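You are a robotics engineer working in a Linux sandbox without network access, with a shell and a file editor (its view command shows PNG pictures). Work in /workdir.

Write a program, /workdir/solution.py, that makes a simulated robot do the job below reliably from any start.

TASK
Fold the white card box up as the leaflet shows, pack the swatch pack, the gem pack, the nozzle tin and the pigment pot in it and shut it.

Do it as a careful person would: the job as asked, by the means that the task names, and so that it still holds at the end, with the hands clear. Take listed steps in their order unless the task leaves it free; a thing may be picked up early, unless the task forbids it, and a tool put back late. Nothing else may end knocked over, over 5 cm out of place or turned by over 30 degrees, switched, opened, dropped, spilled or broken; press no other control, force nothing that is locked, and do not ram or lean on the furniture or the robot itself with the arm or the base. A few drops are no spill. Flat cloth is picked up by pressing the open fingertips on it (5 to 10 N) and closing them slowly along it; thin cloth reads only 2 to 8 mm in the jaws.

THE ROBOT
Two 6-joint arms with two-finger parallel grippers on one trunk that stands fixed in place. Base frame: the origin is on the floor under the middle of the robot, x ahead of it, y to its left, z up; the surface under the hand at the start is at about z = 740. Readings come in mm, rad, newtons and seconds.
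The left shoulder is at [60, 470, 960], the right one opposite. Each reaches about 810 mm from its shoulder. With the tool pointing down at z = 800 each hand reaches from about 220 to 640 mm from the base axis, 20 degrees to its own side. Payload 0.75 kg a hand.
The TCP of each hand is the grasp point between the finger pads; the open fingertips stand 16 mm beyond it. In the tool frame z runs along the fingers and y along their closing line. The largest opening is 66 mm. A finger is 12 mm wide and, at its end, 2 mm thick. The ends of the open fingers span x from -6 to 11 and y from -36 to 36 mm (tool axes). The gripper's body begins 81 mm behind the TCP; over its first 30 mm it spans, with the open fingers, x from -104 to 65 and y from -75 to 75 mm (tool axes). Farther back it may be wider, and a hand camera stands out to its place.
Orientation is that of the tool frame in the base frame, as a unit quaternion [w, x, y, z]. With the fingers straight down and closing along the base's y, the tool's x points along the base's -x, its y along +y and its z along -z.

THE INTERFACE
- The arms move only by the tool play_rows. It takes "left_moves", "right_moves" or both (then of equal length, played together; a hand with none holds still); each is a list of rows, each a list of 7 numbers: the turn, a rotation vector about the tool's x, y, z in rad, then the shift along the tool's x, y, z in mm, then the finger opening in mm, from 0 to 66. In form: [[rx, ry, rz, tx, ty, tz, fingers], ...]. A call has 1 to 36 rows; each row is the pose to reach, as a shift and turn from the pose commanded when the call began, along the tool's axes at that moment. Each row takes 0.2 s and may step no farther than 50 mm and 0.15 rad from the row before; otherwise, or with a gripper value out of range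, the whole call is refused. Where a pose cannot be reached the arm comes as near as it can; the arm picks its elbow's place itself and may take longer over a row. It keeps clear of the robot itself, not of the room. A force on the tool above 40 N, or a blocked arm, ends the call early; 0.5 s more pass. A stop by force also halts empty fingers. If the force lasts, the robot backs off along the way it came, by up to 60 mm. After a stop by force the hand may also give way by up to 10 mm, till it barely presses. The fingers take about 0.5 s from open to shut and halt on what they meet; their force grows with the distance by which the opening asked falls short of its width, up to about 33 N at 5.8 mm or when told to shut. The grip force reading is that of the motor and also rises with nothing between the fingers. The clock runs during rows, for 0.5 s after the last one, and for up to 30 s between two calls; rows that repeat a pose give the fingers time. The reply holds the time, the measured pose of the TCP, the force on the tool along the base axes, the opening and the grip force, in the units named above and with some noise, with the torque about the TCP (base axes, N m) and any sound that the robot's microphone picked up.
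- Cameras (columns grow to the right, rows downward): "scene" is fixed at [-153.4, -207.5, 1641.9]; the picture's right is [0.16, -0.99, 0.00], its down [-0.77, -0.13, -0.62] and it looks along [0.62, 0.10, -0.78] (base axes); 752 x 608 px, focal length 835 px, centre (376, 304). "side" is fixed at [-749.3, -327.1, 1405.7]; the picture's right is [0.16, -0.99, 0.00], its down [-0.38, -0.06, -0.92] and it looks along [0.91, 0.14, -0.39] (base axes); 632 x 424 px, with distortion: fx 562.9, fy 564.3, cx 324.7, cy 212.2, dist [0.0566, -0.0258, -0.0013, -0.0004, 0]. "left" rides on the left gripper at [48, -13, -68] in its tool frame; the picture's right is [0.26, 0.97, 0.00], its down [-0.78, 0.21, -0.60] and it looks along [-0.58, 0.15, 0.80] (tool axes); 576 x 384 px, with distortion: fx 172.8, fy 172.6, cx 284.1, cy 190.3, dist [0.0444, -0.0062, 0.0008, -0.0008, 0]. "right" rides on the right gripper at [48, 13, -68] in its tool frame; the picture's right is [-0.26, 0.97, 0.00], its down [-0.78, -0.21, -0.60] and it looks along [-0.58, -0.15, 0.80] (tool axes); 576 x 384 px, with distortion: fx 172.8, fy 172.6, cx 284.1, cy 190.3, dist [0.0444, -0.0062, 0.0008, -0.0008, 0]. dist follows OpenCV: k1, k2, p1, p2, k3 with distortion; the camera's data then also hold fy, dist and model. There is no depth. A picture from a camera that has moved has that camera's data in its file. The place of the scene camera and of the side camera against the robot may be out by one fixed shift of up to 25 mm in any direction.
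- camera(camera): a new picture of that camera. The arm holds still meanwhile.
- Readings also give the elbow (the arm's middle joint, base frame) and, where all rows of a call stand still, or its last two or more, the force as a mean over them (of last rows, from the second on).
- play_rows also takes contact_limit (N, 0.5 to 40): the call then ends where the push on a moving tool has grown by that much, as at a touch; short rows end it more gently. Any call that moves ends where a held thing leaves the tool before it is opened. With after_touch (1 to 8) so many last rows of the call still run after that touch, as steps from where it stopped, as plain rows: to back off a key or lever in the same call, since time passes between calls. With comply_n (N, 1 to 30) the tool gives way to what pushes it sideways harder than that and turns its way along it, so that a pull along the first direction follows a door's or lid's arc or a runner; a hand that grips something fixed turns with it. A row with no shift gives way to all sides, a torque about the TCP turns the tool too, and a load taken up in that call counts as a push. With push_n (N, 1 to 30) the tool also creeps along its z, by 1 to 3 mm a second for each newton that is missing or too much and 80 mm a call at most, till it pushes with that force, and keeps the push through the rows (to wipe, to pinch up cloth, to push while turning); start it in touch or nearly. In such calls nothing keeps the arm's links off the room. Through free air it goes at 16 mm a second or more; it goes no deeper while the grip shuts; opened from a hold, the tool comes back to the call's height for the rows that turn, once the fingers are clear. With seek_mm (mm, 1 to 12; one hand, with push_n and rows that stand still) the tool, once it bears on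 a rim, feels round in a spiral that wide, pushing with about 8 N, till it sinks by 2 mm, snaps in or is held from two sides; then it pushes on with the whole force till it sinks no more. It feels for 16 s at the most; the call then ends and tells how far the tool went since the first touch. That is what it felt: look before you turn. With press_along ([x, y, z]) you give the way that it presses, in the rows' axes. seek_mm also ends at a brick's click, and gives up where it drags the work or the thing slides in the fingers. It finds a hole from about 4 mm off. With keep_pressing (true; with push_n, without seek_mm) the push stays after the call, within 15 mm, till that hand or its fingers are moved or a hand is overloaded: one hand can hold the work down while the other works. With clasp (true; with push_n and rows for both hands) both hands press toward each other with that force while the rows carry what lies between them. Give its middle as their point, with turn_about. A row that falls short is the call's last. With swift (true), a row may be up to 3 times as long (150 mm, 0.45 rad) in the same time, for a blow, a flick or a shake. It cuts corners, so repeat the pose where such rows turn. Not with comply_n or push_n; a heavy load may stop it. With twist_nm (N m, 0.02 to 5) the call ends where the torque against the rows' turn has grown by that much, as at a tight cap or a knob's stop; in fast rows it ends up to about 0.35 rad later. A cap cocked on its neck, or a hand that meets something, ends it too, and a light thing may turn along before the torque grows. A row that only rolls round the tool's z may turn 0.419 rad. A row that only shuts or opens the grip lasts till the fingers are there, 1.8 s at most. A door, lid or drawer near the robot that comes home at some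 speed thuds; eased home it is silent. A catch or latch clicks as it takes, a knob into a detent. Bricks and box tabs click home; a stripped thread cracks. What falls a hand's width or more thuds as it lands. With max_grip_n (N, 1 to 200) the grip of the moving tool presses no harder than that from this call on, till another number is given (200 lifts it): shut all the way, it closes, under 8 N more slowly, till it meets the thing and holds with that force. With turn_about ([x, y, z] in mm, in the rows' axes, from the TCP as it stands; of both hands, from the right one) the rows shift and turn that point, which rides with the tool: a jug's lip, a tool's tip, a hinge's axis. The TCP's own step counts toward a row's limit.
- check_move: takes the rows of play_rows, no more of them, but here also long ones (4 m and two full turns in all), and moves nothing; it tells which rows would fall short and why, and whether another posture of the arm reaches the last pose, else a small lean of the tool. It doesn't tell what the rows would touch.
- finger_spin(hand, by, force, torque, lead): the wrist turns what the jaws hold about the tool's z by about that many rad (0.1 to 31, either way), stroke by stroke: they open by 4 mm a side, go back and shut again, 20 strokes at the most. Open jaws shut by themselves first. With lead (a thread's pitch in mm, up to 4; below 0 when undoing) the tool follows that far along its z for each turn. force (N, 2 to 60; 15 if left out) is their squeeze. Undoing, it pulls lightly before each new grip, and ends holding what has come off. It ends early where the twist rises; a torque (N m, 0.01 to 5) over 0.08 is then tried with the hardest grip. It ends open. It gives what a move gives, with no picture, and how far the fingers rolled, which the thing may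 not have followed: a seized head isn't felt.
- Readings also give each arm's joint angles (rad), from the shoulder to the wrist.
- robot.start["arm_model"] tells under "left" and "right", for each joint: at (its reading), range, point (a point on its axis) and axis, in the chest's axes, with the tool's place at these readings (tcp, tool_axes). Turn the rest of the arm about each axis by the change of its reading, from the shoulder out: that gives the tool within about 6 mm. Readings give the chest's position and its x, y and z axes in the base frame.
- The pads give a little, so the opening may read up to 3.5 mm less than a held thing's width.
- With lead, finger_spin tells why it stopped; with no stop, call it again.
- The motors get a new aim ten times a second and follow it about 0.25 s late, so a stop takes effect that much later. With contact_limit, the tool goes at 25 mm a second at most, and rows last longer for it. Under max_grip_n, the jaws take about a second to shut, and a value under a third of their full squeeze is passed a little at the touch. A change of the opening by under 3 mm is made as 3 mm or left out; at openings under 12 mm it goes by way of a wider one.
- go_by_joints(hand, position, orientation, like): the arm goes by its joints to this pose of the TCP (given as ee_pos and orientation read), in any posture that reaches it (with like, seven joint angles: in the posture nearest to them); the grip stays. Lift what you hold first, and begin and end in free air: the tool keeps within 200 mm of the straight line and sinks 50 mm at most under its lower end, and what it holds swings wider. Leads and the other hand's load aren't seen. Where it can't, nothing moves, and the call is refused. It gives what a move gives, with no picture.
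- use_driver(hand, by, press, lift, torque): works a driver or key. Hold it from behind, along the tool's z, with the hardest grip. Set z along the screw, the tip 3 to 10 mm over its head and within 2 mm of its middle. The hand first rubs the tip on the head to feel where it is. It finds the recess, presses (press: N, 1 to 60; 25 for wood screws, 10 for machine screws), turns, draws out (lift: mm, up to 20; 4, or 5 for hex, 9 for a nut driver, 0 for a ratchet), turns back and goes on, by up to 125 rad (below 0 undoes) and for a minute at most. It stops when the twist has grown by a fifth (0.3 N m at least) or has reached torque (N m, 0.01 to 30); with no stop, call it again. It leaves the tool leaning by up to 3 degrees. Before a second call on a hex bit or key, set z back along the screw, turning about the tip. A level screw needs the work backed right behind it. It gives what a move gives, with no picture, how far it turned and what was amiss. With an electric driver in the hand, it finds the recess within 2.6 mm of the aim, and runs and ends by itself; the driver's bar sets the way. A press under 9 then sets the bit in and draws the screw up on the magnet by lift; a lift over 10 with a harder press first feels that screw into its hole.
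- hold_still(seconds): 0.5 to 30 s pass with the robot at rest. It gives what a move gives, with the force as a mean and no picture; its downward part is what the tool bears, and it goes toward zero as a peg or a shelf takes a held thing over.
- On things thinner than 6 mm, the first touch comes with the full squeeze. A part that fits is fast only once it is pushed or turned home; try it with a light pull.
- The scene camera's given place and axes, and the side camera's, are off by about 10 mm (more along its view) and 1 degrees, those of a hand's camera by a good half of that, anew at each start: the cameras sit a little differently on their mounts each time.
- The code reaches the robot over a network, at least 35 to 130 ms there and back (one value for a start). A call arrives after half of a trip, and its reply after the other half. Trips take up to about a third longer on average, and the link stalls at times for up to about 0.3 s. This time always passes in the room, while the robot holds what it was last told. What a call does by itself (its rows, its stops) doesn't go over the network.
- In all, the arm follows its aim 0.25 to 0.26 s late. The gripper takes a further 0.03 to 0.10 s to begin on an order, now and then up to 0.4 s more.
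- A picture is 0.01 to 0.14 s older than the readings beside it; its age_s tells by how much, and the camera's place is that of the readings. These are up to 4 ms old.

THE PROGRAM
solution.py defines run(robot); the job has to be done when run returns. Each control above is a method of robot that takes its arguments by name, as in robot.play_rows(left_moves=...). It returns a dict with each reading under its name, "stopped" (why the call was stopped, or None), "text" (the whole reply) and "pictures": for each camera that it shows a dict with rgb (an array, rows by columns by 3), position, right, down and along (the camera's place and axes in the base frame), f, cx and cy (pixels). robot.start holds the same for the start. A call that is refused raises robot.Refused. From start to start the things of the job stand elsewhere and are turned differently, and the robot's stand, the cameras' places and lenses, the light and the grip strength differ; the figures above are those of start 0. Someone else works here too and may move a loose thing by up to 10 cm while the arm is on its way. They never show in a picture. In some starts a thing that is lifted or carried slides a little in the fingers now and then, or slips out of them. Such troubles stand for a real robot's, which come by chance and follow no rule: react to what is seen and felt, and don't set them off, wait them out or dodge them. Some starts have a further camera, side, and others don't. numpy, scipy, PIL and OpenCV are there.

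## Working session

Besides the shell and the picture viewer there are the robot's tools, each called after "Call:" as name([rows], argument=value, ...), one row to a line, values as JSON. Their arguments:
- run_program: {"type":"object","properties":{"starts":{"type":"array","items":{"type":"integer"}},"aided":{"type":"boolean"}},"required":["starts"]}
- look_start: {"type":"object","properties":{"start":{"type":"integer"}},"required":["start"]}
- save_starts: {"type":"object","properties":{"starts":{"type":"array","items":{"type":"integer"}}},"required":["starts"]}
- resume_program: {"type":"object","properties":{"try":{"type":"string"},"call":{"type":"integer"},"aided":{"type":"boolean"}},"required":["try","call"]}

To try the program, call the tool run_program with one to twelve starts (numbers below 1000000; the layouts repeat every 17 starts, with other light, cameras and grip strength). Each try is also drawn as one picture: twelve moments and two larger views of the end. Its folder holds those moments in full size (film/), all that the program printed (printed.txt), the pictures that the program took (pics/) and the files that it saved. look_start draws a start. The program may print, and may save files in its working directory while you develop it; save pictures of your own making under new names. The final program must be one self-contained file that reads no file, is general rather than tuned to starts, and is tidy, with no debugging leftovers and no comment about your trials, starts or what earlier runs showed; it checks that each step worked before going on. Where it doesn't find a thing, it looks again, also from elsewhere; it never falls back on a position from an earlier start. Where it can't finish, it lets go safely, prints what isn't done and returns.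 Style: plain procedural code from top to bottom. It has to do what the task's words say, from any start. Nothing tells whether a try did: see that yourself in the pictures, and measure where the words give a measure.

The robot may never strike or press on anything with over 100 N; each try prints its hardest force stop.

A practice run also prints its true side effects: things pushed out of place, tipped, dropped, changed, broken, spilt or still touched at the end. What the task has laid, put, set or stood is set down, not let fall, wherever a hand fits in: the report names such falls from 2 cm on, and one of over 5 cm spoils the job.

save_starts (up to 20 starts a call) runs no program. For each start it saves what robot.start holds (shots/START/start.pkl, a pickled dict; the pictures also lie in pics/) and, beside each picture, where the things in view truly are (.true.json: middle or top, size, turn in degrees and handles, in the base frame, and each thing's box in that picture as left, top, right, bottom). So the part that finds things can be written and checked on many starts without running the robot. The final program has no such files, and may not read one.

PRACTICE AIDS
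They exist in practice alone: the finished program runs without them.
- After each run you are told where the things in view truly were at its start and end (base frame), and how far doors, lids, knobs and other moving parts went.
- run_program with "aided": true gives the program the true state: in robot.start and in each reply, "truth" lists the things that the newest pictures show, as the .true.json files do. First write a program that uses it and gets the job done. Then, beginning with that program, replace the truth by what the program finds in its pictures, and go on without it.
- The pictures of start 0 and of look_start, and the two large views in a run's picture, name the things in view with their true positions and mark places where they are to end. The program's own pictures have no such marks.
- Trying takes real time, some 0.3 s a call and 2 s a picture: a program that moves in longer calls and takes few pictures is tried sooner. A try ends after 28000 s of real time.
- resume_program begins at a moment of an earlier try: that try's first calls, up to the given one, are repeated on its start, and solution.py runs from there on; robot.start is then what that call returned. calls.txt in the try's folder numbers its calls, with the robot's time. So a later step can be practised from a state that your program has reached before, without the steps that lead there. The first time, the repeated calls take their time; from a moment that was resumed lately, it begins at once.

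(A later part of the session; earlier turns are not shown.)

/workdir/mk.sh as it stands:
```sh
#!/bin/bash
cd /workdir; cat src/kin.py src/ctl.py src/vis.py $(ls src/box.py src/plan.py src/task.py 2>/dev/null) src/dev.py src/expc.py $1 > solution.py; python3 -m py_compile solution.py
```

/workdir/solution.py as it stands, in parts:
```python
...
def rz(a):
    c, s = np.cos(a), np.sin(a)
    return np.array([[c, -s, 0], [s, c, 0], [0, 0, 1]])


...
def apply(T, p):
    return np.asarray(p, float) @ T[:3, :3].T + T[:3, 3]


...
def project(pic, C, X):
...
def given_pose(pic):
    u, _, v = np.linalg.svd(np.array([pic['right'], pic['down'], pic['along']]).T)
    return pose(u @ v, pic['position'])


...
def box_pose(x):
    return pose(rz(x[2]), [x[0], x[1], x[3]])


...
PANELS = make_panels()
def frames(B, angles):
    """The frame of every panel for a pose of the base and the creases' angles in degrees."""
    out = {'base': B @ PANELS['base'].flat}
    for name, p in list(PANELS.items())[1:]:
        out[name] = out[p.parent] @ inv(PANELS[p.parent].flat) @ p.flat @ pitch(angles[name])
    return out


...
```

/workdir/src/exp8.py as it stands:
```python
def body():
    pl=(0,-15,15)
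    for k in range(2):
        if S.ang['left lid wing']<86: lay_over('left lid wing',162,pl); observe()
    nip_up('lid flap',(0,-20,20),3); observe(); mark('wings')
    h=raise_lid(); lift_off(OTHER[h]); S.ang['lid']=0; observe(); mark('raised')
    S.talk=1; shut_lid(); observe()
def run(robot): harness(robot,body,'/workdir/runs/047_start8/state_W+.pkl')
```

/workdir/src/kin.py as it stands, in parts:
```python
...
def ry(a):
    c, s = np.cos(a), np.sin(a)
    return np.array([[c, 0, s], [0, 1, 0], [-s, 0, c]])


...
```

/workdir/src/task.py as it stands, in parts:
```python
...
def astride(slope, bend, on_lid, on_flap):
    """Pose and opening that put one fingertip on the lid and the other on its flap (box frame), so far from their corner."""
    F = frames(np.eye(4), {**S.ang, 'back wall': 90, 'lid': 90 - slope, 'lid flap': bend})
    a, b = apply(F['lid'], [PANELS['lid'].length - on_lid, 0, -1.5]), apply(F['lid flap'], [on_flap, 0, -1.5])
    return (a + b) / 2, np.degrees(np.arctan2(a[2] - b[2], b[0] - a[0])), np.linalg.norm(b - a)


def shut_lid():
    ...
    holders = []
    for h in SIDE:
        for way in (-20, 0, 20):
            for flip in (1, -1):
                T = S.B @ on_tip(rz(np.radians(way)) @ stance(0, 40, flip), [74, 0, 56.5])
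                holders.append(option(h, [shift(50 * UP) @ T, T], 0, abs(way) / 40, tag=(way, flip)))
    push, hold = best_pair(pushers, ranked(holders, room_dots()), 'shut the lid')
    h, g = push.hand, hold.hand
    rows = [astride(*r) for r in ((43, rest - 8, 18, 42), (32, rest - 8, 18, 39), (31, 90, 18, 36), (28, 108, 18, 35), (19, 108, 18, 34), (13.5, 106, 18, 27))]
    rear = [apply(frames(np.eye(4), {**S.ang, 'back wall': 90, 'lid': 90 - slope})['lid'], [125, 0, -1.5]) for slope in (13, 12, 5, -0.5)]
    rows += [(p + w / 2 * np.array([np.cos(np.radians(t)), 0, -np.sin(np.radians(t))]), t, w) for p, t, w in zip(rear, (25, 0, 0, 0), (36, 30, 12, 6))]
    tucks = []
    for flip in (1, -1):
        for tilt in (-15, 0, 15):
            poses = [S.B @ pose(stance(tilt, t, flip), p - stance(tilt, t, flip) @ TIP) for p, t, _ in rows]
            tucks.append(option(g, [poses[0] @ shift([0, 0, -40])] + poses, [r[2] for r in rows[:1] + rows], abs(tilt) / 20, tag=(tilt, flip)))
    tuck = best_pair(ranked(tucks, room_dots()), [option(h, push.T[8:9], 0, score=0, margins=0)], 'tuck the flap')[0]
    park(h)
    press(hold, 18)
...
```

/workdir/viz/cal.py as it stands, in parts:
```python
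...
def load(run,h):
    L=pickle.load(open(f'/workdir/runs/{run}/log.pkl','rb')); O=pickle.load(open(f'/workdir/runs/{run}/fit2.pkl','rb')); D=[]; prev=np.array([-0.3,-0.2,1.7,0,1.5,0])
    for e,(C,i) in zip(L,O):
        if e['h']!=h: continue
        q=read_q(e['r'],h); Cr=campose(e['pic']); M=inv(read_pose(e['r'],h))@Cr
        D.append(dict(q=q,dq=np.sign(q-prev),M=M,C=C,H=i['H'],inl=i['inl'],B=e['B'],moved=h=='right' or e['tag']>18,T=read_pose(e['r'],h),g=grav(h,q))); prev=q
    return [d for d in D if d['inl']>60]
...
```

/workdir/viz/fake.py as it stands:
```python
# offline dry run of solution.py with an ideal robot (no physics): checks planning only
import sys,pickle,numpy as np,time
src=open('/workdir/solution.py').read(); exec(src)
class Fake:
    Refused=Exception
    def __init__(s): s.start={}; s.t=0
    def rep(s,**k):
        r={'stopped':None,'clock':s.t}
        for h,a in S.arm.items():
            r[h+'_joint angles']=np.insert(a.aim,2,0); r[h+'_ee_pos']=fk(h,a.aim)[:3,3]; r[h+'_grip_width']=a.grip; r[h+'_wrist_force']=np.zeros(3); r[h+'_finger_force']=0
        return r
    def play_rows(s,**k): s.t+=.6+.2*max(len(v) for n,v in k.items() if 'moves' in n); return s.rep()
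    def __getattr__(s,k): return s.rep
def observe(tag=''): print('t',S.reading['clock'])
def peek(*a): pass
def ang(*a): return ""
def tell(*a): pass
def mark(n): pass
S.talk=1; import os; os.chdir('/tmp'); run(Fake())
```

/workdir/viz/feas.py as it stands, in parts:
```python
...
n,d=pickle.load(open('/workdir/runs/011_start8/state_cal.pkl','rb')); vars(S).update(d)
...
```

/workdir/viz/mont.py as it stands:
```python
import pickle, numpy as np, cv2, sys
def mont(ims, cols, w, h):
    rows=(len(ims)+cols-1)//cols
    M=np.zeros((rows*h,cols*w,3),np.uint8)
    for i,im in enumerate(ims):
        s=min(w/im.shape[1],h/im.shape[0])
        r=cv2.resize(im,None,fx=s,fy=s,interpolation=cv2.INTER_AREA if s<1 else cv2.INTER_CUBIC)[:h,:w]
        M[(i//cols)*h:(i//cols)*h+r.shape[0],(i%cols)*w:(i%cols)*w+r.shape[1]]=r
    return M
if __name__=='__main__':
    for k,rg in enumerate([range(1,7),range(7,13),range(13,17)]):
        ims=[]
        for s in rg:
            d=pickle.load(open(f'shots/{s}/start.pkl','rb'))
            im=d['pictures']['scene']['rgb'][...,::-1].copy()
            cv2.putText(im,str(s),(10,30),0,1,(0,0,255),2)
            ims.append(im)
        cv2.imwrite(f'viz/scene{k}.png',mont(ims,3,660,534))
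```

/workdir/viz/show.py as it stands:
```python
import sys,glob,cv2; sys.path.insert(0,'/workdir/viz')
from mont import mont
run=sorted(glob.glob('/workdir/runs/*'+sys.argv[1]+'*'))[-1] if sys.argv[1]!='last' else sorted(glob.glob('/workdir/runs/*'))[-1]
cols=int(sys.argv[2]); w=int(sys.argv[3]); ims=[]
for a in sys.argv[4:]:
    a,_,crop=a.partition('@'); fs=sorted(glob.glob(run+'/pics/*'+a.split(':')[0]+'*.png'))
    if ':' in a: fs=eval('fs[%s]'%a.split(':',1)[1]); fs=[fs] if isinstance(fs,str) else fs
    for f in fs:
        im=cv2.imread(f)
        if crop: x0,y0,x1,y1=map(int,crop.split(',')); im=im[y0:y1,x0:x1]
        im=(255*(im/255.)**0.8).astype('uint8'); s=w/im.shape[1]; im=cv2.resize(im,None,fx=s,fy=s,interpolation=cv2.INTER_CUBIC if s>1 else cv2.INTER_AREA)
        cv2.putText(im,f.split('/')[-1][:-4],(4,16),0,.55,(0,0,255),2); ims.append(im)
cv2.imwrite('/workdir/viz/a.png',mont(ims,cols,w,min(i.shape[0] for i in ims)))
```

```bash
cd /workdir && python3 - <<'E'
s=open('src/task.py').read()
s=s.replace("""    return (a + b) / 2, np.degrees(np.arctan2(a[2] - b[2], b[0] - a[0])), np.linalg.norm(b - a)""","""    tilt, width = max(np.arctan2(a[2] - b[2], b[0] - a[0]), 0.22), np.linalg.norm(b - a)
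    return b - width / 2 * ry(tilt)[:, 0], np.degrees(tilt), width""")
s=s.replace("((43, rest - 8, 18, 42), (32, rest - 8, 18, 39), (31, 90, 18, 36)","((44, rest, 18, 36), (32, rest, 18, 36), (31, 90, 18, 36)")
s=s.replace("zip(rear, (25, 0, 0, 0), (36, 30, 12, 6))","zip(rear, (30, 13, 13, 13), (36, 24, 8, 4))")
open('src/task.py','w').write(s)
E
./mk.sh src/exp8.py && python3 viz/fake.py | tail -3
```

```text
  pair shut the lid right (45, 1) [78.3 26.7 99.   3.2] hold [74.  -0.  56.5] [-0.6  0.  -0.8] 0.0 [53.3 67.3 99.  48. ] gap 95
  pair tuck the flap left (0, 1) [62.  57.4 99.  56.9] hold [-34.8   0.   89. ] [ 0.8 -0.  -0.6] 0.0 0 gap 16
t 152.00000000000009
```

Call:
resume_program(try="047_start8", call=505, aided=true)

```text
start 8: the program ran to its end; ended at 1068 s after 132 calls; force stops 0; side effects: none; picture: runs/051_start8/film.png
truly, at the start (base frame, mm): white card box middle [451.0, -26.0, 741.0], turned -178.0 degrees; swatch pack middle [340.0, 253.0, 750.0], turned -175.0 degrees; white card box inside top [451.0, -28.0, 743.0], turned -178.0 degrees; gem pack middle [545.0, 210.0, 750.0], turned -103.0 degrees; nozzle tin middle [527.0, 305.0, 750.0], turned 120.0 degrees; pigment pot middle [620.0, 288.0, 751.0], turned -149.0 degrees; white card box right side middle [338.0, -31.0, 741.0], turned to -0.0 degrees (shut 90.0, open 0.0); white card box right back ear middle [343.0, -133.0, 741.0], turned to 0.0 degrees (shut 90.0, open 0.0); white card box right front ear middle [334.0, 72.0, 741.0], turned to -0.0 degrees (shut 90.0, open 0.0); white card box back wall middle [456.0, -129.0, 741.0], turned to -0.0 degrees (shut 90.0, open 0.0); white card box front wall middle [447.0, 77.0, 741.0], turned to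 -0.0 degrees (shut 90.0, open 0.0); white card box wall top middle [446.0, 107.0, 741.0], turned to -0.0 degrees (shut 90.0, open 0.0); white card box inner wall middle [445.0, 137.0, 741.0], turned to -0.0 degrees (shut 90.0, open 0.0); white card box right lid wing middle [358.0, -234.0, 741.0], turned to 0.0 degrees (shut 90.0, open 0.0); white card box left side middle [564.0, -21.0, 741.0], turned to -0.0 degrees (shut 90.0, open 0.0); white card box lid middle [460.0, -227.0, 741.0], turned to 0.0 degrees (shut 90.0, open 0.0)
truly, at the end (base frame, mm): white card box middle [415.0, 14.0, 742.0], turned -174.0 degrees; swatch pack middle [340.0, 253.0, 750.0], turned -175.0 degrees; white card box inside top [415.0, 13.0, 743.0], turned -174.0 degrees; gem pack middle [545.0, 210.0, 750.0], turned -103.0 degrees; nozzle tin middle [527.0, 305.0, 750.0], turned 120.0 degrees; pigment pot middle [620.0, 288.0, 751.0], turned -149.0 degrees; white card box back wall middle [423.0, -63.0, 768.0], turned to 87.8 degrees (shut 90.0, open 0.0); white card box right back ear middle [365.0, -65.0, 768.0], turned to 89.5 degrees (shut 90.0, open 0.0); white card box left back ear middle [479.0, -53.0, 768.0], turned to 89.5 degrees (shut 90.0, open 0.0); white card box lid middle [415.0, 7.0, 791.0], turned to 94.8 degrees (shut 90.0, open 0.0); white card box wall top middle [407.0, 87.0, 795.0], turned to 85.7 degrees (shut 90.0, open 0.0); white card box inner wall middle [408.0, 84.0, 769.0], turned to 93.5 degrees (shut 90.0, open 0.0); white card box front wall middle [407.0, 91.0, 768.0], turned to 89.5 degrees (shut 90.0, open 0.0); white card box lid flap middle [408.0, 79.0, 766.0], turned to 84.9 degrees (shut 90.0, open 0.0); white card box right lid wing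 middle [334.0, 1.0, 771.0], turned to 89.9 degrees (shut 90.0, open 0.0); white card box left lid wing middle [497.0, 18.0, 771.0], turned to 88.1 degrees (shut 90.0, open 0.0)
truly, parts that move: white card box right side turns from 90 (shut) to 0 (open) degrees: -0 at the start, -0 to 89.7 on the way, 89.7 at the end; white card box right back ear turns from 90 (shut) to 0 (open) degrees: 0 at the start, 0 to 90.1 on the way, 89.5 at the end; white card box right front ear turns from 90 (shut) to 0 (open) degrees: -0 at the start, -0 to 89.6 on the way, 89.6 at the end; white card box back wall turns from 90 (shut) to 0 (open) degrees: -0 at the start, -0.1 to 90.5 on the way, 87.8 at the end; white card box front wall turns from 90 (shut) to 0 (open) degrees: -0 at the start, -0 to 90.5 on the way, 89.5 at the end; white card box wall top turns from 90 (shut) to 0 (open) degrees: -0 at the start, -0 to 85.8 on the way, 85.7 at the end; white card box inner wall turns from 90 (shut) to 0 (open) degrees: -0 at the start, -0 to 93.5 on the way, 93.5 at the end; white card box right lid wing turns from 90 (shut) to 0 (open) degrees: 0 at the start, 0 to 158.8 on the way, 89.9 at the end
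 r -284,-2,18 miss -1.4,-1.6,2.8 F -6,5,22 w37
  rolled 17.5 flap=110.4 box 410 25 742 -175 r -275,-2,10 miss -0.1,-1.6,2.3 F -8,6,23 w16
[551]  t=949: [ 409.   26. -265.] S+=89 S-=89 B+=85 B-=84 in=93 bw=0 lid=0 W+=91 W-=86 flap=61
== mark wings call 551 t 949.3
  pinch bw=-0.0 lid=0.0 W+=93.7 flap=61.9 box 410 25 741 -175 r -201,81,25 miss -0.4,-0.8,-0.1 F -0,1,10 w2
  up bw=59.0 lid=9.1 W+=93.0 flap=61.9 box 411 25 741 -175 r -105,80,120 miss -1.9,-1.2,4.5 F -10,7,4 w2
[581]  t=992: [ 412.   23. -265.] S+=89 S-=89 B+=85 B-=84 fw=89 top=85 in=93 bw=21 lid=0 W+=91
== mark raised call 581 t 992.2
  pair shut the lid right (45, 1) [78.2 26.7 99.   3.4] hold [74.  -0.  56.5] [-0.6  0.  -0.8] 0.0 [53.  67.3 99.  48.7] gap 95
  pair tuck the flap left (0, 1) [61.6 57.4 99.  57.4] hold [-34.8   0.   89. ] [ 0.8 -0.  -0.6] 0.0 0 gap 14
  over bw=90.5 lid=48.3 W-=86.8 flap=61.8 box 412 23 742 -175 r -38,-2,90 miss -3.5,-2.4,1.3 F -6,3,2 w0
   l 73,1,56 miss -1.4,1.2,0.6 F 2,2,23 w0
== mark pushed call 592 t 1020.8
  taken bw=90.4 lid=53.1 W-=87.0 flap=79.7 box 411 33 741 -175 r -33,-1,92 miss 1.8,-0.6,2.7 F -2,2,1 w0
   l 53,0,121 miss 0.2,0.3,1.8 F -6,-5,0 w50
  backed bw=90.4 lid=53.1 W-=87.0 flap=78.6 box 411 33 741 -175 r -81,1,45 miss 0.7,1.0,1.6 F -3,4,2 w50
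   l 53,0,121 miss 0.8,0.1,2.0 F -4,-3,-0 w50
== mark backed call 600 t 1034.5
  4 bw=90.4 lid=59.1 W-=87.2 flap=113.4 box 411 25 741 -175 r -78,2,45 miss 3.4,1.7,1.6 F -3,1,2 w50
   l 43,2,104 miss -2.3,1.8,3.4 F 0,-1,3 w36
  5 bw=90.4 lid=67.1 W-=87.4 flap=115.2 box 411 25 741 -175 r -78,2,44 miss 3.5,1.6,1.5 F -3,2,1 w50
   l 47,1,87 miss -3.2,1.1,5.3 F -1,-1,3 w36
  6 bw=90.4 lid=72.9 W-=87.5 flap=116.4 box 411 25 741 -175 r -78,1,44 miss 3.6,1.5,1.4 F -3,2,1 w50
   l 50,1,78 miss -3.1,1.2,5.2 F 6,3,3 w30
  8 bw=86.4 lid=79.7 W-=87.6 flap=93.4 box 411 28 741 -175 r -79,0,45 miss 2.4,0.2,1.6 F -0,3,2 w50
   l 55,-0,82 miss -1.9,-0.1,2.7 F 5,3,2 w24
  10 bw=87.7 lid=93.1 W-=88.0 flap=86.6 box 414 19 741 -175 r -87,-6,43 miss -4.9,-5.6,-0.2 F -6,-1,1 w50
   l 56,-4,53 miss 6.1,-3.6,-1.2 F 6,-0,3 w5
  pressed bw=87.6 lid=95.0 W-=88.1 flap=84.7 box 414 19 742 -175 r -86,-5,43 miss -4.6,-5.1,-0.3 F -5,-1,0 w50
   l 57,-3,49 miss 6.6,-2.5,-5.4 F 5,-1,8 w4
  off bw=87.8 lid=94.8 W-=88.1 flap=84.9 box 415 14 742 -174 r -99,2,69 miss -0.9,1.7,1.4 F 2,-4,-3 w50
   l 49,1,145 miss -1.3,0.7,-0.1 F 0,-0,-2 w4
[637]  t=1068: [ 415.   14. -264.] S+=89 B+=89 B-=89 fw=89 top=85 in=93 bw=87 lid=94 W+=89 W-=88 flap=84
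```

```bash
cd /workdir
python3 viz/show.py 051 3 600 scene:-9@150,150,600,500 left:-7 left:-5 left:-3 scene:-1@150,150,600,500 left:-1
```

```text
(no output)
```

View /workdir/viz/a.png

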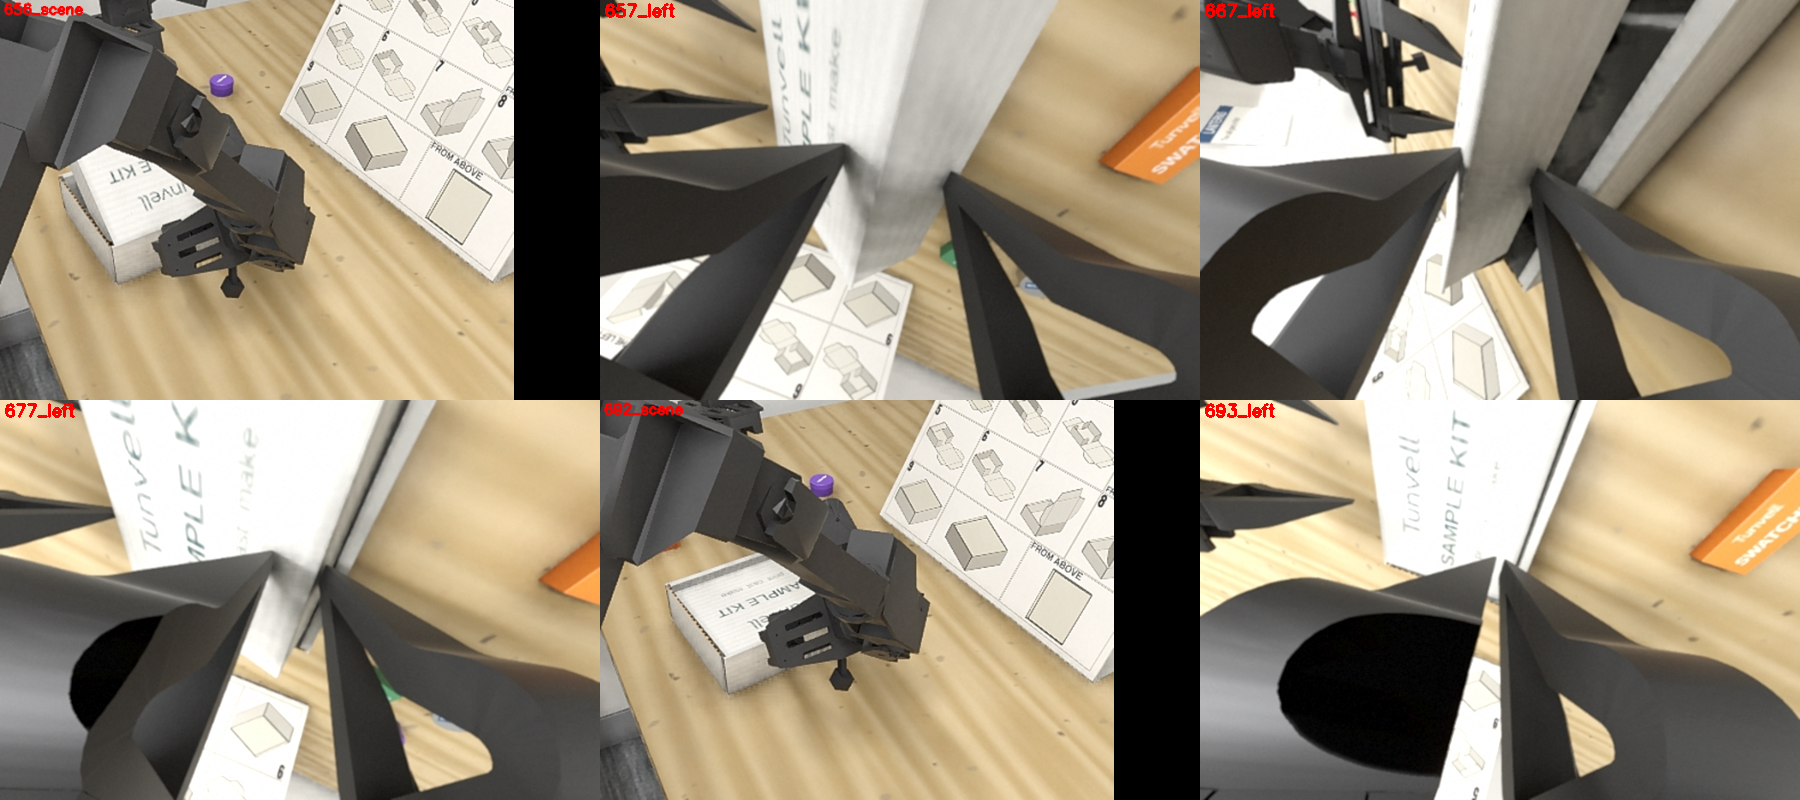

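```bash
cd /workdir && cat viz/feas.py | head -40; ls shots/1 shots/1/pics; python3 -c "
import json;d=json.load(open('shots/1/pics/000_scene.true.json'));print(type(d)); 
for t in (d if isinstance(d,list) else d.values()): print(str(t)[:260])" | head -12
```

```text
import sys,pickle,numpy as np,time,io,contextlib
exec(open('/workdir/solution.py').read())
n,d=pickle.load(open('/workdir/runs/011_start8/state_cal.pkl','rb')); vars(S).update(d)
for a in S.arm.values(): a.off=np.zeros(6)
S.around={}
class Done(Exception): pass
_bp=best_pair
def best_pair(w,h,what):
    p=_bp(w,h,what); raise Done(p[0].hand[0]+'%3d'%min(p[0].margins.min(),p[1].margins.min()))
_b=best
def best(*a):
    o=_b(*a); raise Done(o.hand[0]+'%3d'%o.margins.min())
def t(f,*a,**ang):
    S.ang={k:0.0 for k in PANELS}
    for k in PANELS:
        for p,v in ang.items():
            if p in k.replace(' ','_'): S.ang[k]=v
    try:
        with contextlib.redirect_stdout(io.StringIO()): f(*a)
    except Done as e: return str(e)
    except Trouble: return '  --'
SP=(-45,-20,0,20,45)
for x,y,hd in eval(sys.argv[1]):
    S.B=box_pose([x,y,np.radians(hd),740])
    r=[t(crease,'inner wall',40,(-15,0,15)),t(crease,'right side',42,SP),t(crease,'left side',42,SP,right_side=80),'|',
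       t(fold_up,'right side',137,'base',BASE_SPOTS,SP,right_side=19),t(fold_up,'left side',137,'base',BASE_SPOTS,SP,right_side=80,left_side=19),'|',
       t(fold_ear,'right front ear',side=80),t(fold_ear,'left front ear',side=80,right_front=90),t(fold_ear,'right back ear',side=80,front_ear=90),t(fold_ear,'left back ear',side=80,front_ear=90,right_back=90)]
    print(x,y,hd,' '.join(r),flush=True)
shots/1:
pics
start.pkl

shots/1/pics:
000_left.json
000_left.png
000_left.true.json
000_right.json
000_right.png
000_right.true.json
000_scene.json
000_scene.png
000_scene.true.json
000_side.json
000_side.png
000_side.true.json
<class 'dict'>
0.0
[{'name': 'white card box', 'centre': [295.0, -124.0, 741.0], 'size': [173.0, 153.0, 3.0], 'yaw': 122.0, 'tilt': 0, 'foot_top_z': [740.0, 743.0], 'box': [269, 361, 427, 490]}, {'name': 'swatch pack', 'centre': [549.0, 33.0, 750.0], 'size': [72.0, 38.0, 20.0], 
```

```bash
cd /workdir && cat > viz/top.py <<'E'
import sys,pickle,json,glob
exec(open('/workdir/solution.py').read()); sys.path.insert(0,'/workdir/viz')
from mont import mont
def truths(n):
    T={}
    for f in glob.glob('/workdir/shots/%d/pics/*.true.json'%n):
        for v in json.load(open(f)).values():
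            if isinstance(v,list):
                for t in v: T[t['name']]=t
    return T
X0,X1,Y0,Y1,K=0,950,-750,650,0.4
def px(p): p=np.asarray(p,float); return np.stack([(Y1-p[...,1])*K,(X1-p[...,0])*K],-1).round().astype(np.int32)
def top(n):
    st=pickle.load(open('/workdir/shots/%d/start.pkl'%n,'rb'))
    xs,ys=np.meshgrid(np.arange(X1,X0,-1/K),np.arange(Y1,Y0,-1/K),indexing='ij'); P=np.stack([xs,ys,740+0*xs],-1)
    out=np.zeros(P.shape,np.uint8)
    for c in ('side','scene'):
        if c in st['pictures']:
            p=st['pictures'][c]; uv=project(p,given_pose(p),P).astype(np.float32); im=cv2.remap(p['rgb'][...,::-1],uv[...,0],uv[...,1],1)
            m=(im.max(2)>90)|(out.max(2)==0); out[m]=im[m]
    T=truths(n)
    for k,t in T.items():
        if k.startswith('white card box'):
            if k=='white card box':
                B=box_pose([*t['centre'][:2],np.radians(t['yaw']-90),740])
                for nme,F in frames(B,{k:0 for k in PANELS}).items(): cv2.polylines(out,[px(apply(F,PANELS[nme].rim))],True,(255,0,0),1)
        else:
            a,b=t['size'][:2]; R=rz(np.radians(t.get('yaw',0))); cv2.polylines(out,[px(np.array([[a,b,0],[a,-b,0],[-a,-b,0],[-a,b,0]])/2@R.T+t['centre'])],True,(0,0,255),1)
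    for x in (200,400,600): cv2.line(out,px([x,20]),px([x,-20]),(0,255,0))
    cv2.line(out,px([0,0]),px([900,0]),(0,255,0)); cv2.putText(out,str(n),(5,20),0,.7,(0,255,255),2)
    return out
if __name__=='__main__':
    cv2.imwrite('/workdir/viz/a.png',mont([top(int(n)) for n in sys.argv[1:]],3,560,380))
E
python3 viz/top.py 17 1 4 10 12 14; python3 -c "
exec(open('viz/top.py').read().split('if __name__')[0]); print([ (k,t['centre'],t['size'],t.get('yaw')) for k,t in truths(1).items() if 'box ' not in k])"
```

```text
[('white card box', [295.0, -124.0, 741.0], [173.0, 153.0, 3.0], 122.0), ('swatch pack', [549.0, 33.0, 750.0], [72.0, 38.0, 20.0], -81.0), ('gem pack', [694.0, 204.0, 750.0], [60.0, 40.0, 20.0], -44.0), ('nozzle tin', [624.0, 91.0, 750.0], [47.0, 47.0, 20.0], 75.0), ('pigment pot', [484.0, 101.0, 751.0], [37.0, 37.0, 22.0], -91.0)]
```

View /workdir/viz/a.png

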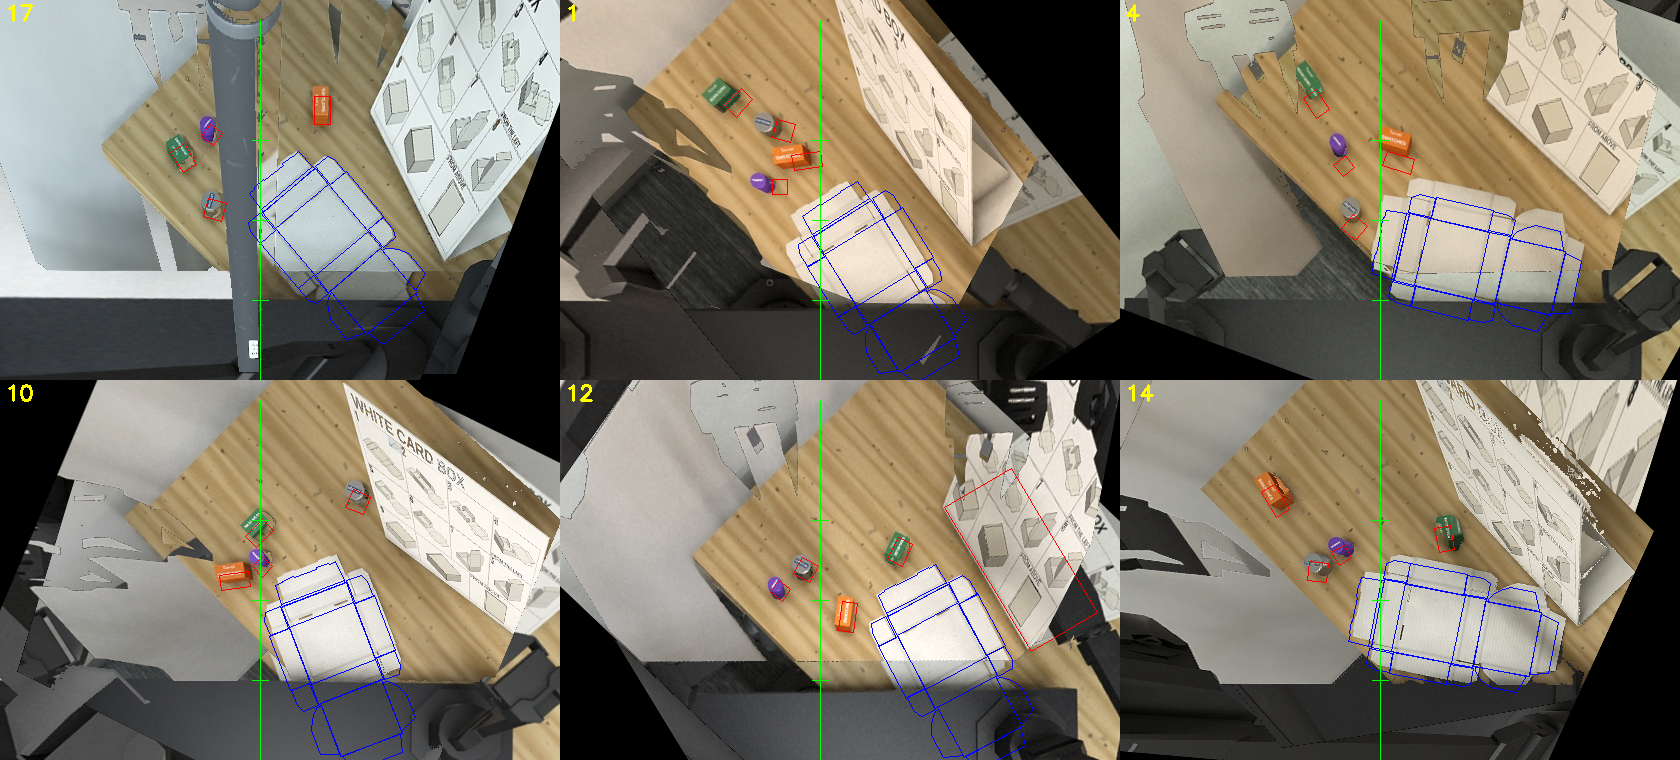

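```bash
cd /workdir && sed -i 's/,3,560,380))/,4 if len(sys.argv)>7 else 3,*((448,304) if len(sys.argv)>7 else (560,380))))/' viz/top.py && python3 viz/top.py 2 3 5 6 7 8 9 11 13 15 16
```

```text
(no output)
```

View /workdir/viz/a.png

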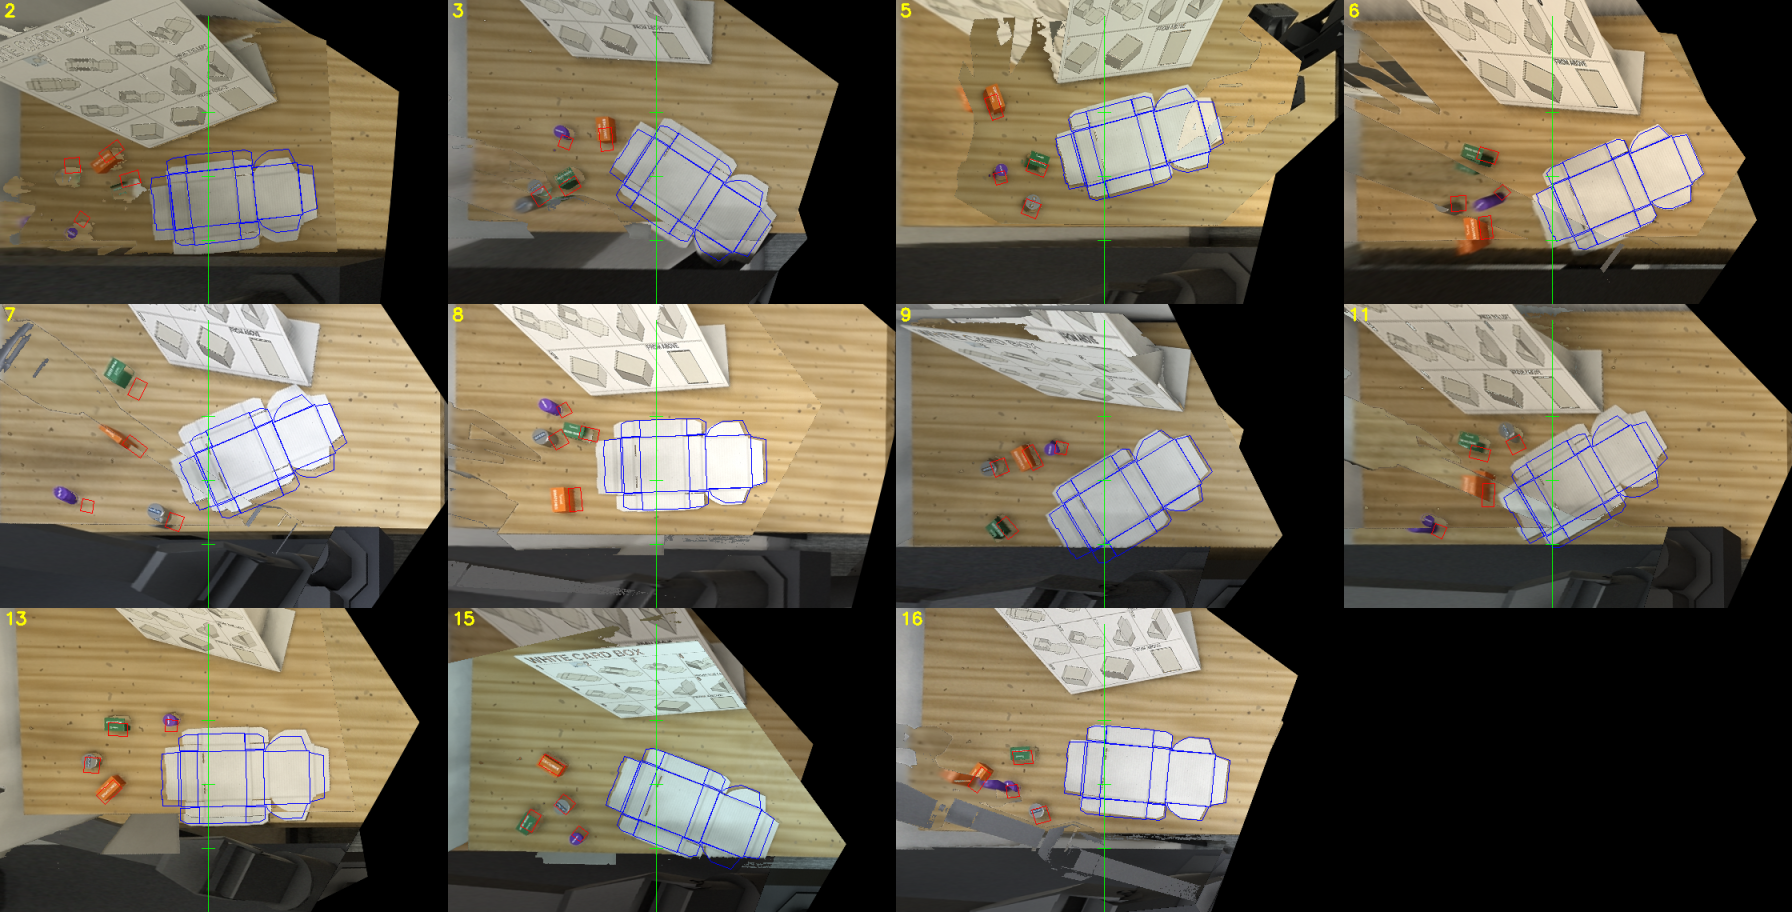

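```bash
cd /workdir
cat > viz/data.py <<'E'
import pickle,glob,json,cv2,numpy as np,re
def pictures(run):
    """(pic, log entry) of every camera call of a run"""
    run=sorted(glob.glob('/workdir/runs/'+run+'*'))[-1]
    L=[e for e in pickle.load(open(run+'/log.pkl','rb')) if e['call']=='camera']
    fs=sorted(glob.glob(run+'/pics/*.png'),key=lambda f:int(re.search(r'(\d+)_\w+.png',f)[1]))[-len(L):]
    for e,f in zip(L,fs):
        assert f.endswith(e['kw']['camera']+'.png'),(f,e['kw'])
        yield f,e
E
python3 - <<'E'
import sys; sys.path.insert(0,'/workdir/viz')
from data import *
for r in ('032','033','044','051'):
    print(r,[(f.split('/')[-1][:-4],e['n']) for f,e in pictures(r) if e['kw']['camera']!='scene'][-14:])
print(open(f[:-4]+'.json').read() if 0 else '')
E
ls runs/032_start8/pics | tail -3; cat runs/032_start8/pics/$(ls runs/032_start8/pics | tail -2 | head -1)
```

```text
032 [('214_left', 177), ('215_right', 178), ('231_left', 193), ('234_left', 195), ('242_left', 203), ('243_right', 204), ('266_left', 225), ('267_right', 226), ('290_left', 248), ('291_right', 249), ('313_left', 270), ('314_right', 271), ('336_left', 292), ('337_right', 293)]
033 [('365_left', 316), ('366_right', 317), ('384_left', 334), ('392_left', 342), ('393_right', 343), ('408_left', 357), ('414_left', 363), ('415_right', 364), ('419_left', 368), ('421_left', 370), ('423_left', 372), ('425_left', 374), ('427_left', 376), ('429_left', 378)]
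044 [('479_left', 429), ('480_right', 430), ('487_right', 437), ('490_right', 440), ('497_left', 447), ('498_right', 448), ('505_right', 455), ('508_right', 458), ('515_left', 465), ('516_right', 466), ('522_right', 472), ('525_right', 475), ('532_left', 482), ('533_right', 483)]
051 [('602_right', 545), ('607_left', 550), ('608_right', 551), ('626_right', 569), ('637_left', 580), ('638_right', 581), ('657_left', 600), ('663_left', 606), ('667_left', 610), ('671_left', 614), ('677_left', 620), ('683_left', 626), ('693_left', 636), ('694_right', 637)]

336_left.png
337_right.json
337_right.png
{"position": [458.6, -157.7, 870.4], "right": [-0.9722, 0.1613, 0.1698], "down": [0.2237, 0.4242, 0.8775], "along": [0.0694, 0.8911, -0.4485], "f": 172.8, "cx": 284.1, "cy": 190.3, "fy": 172.6, "dist": [0.0444, -0.0062, 0.0008, -0.0008, 0], "model": "radial", "age_s": 0.023}
```

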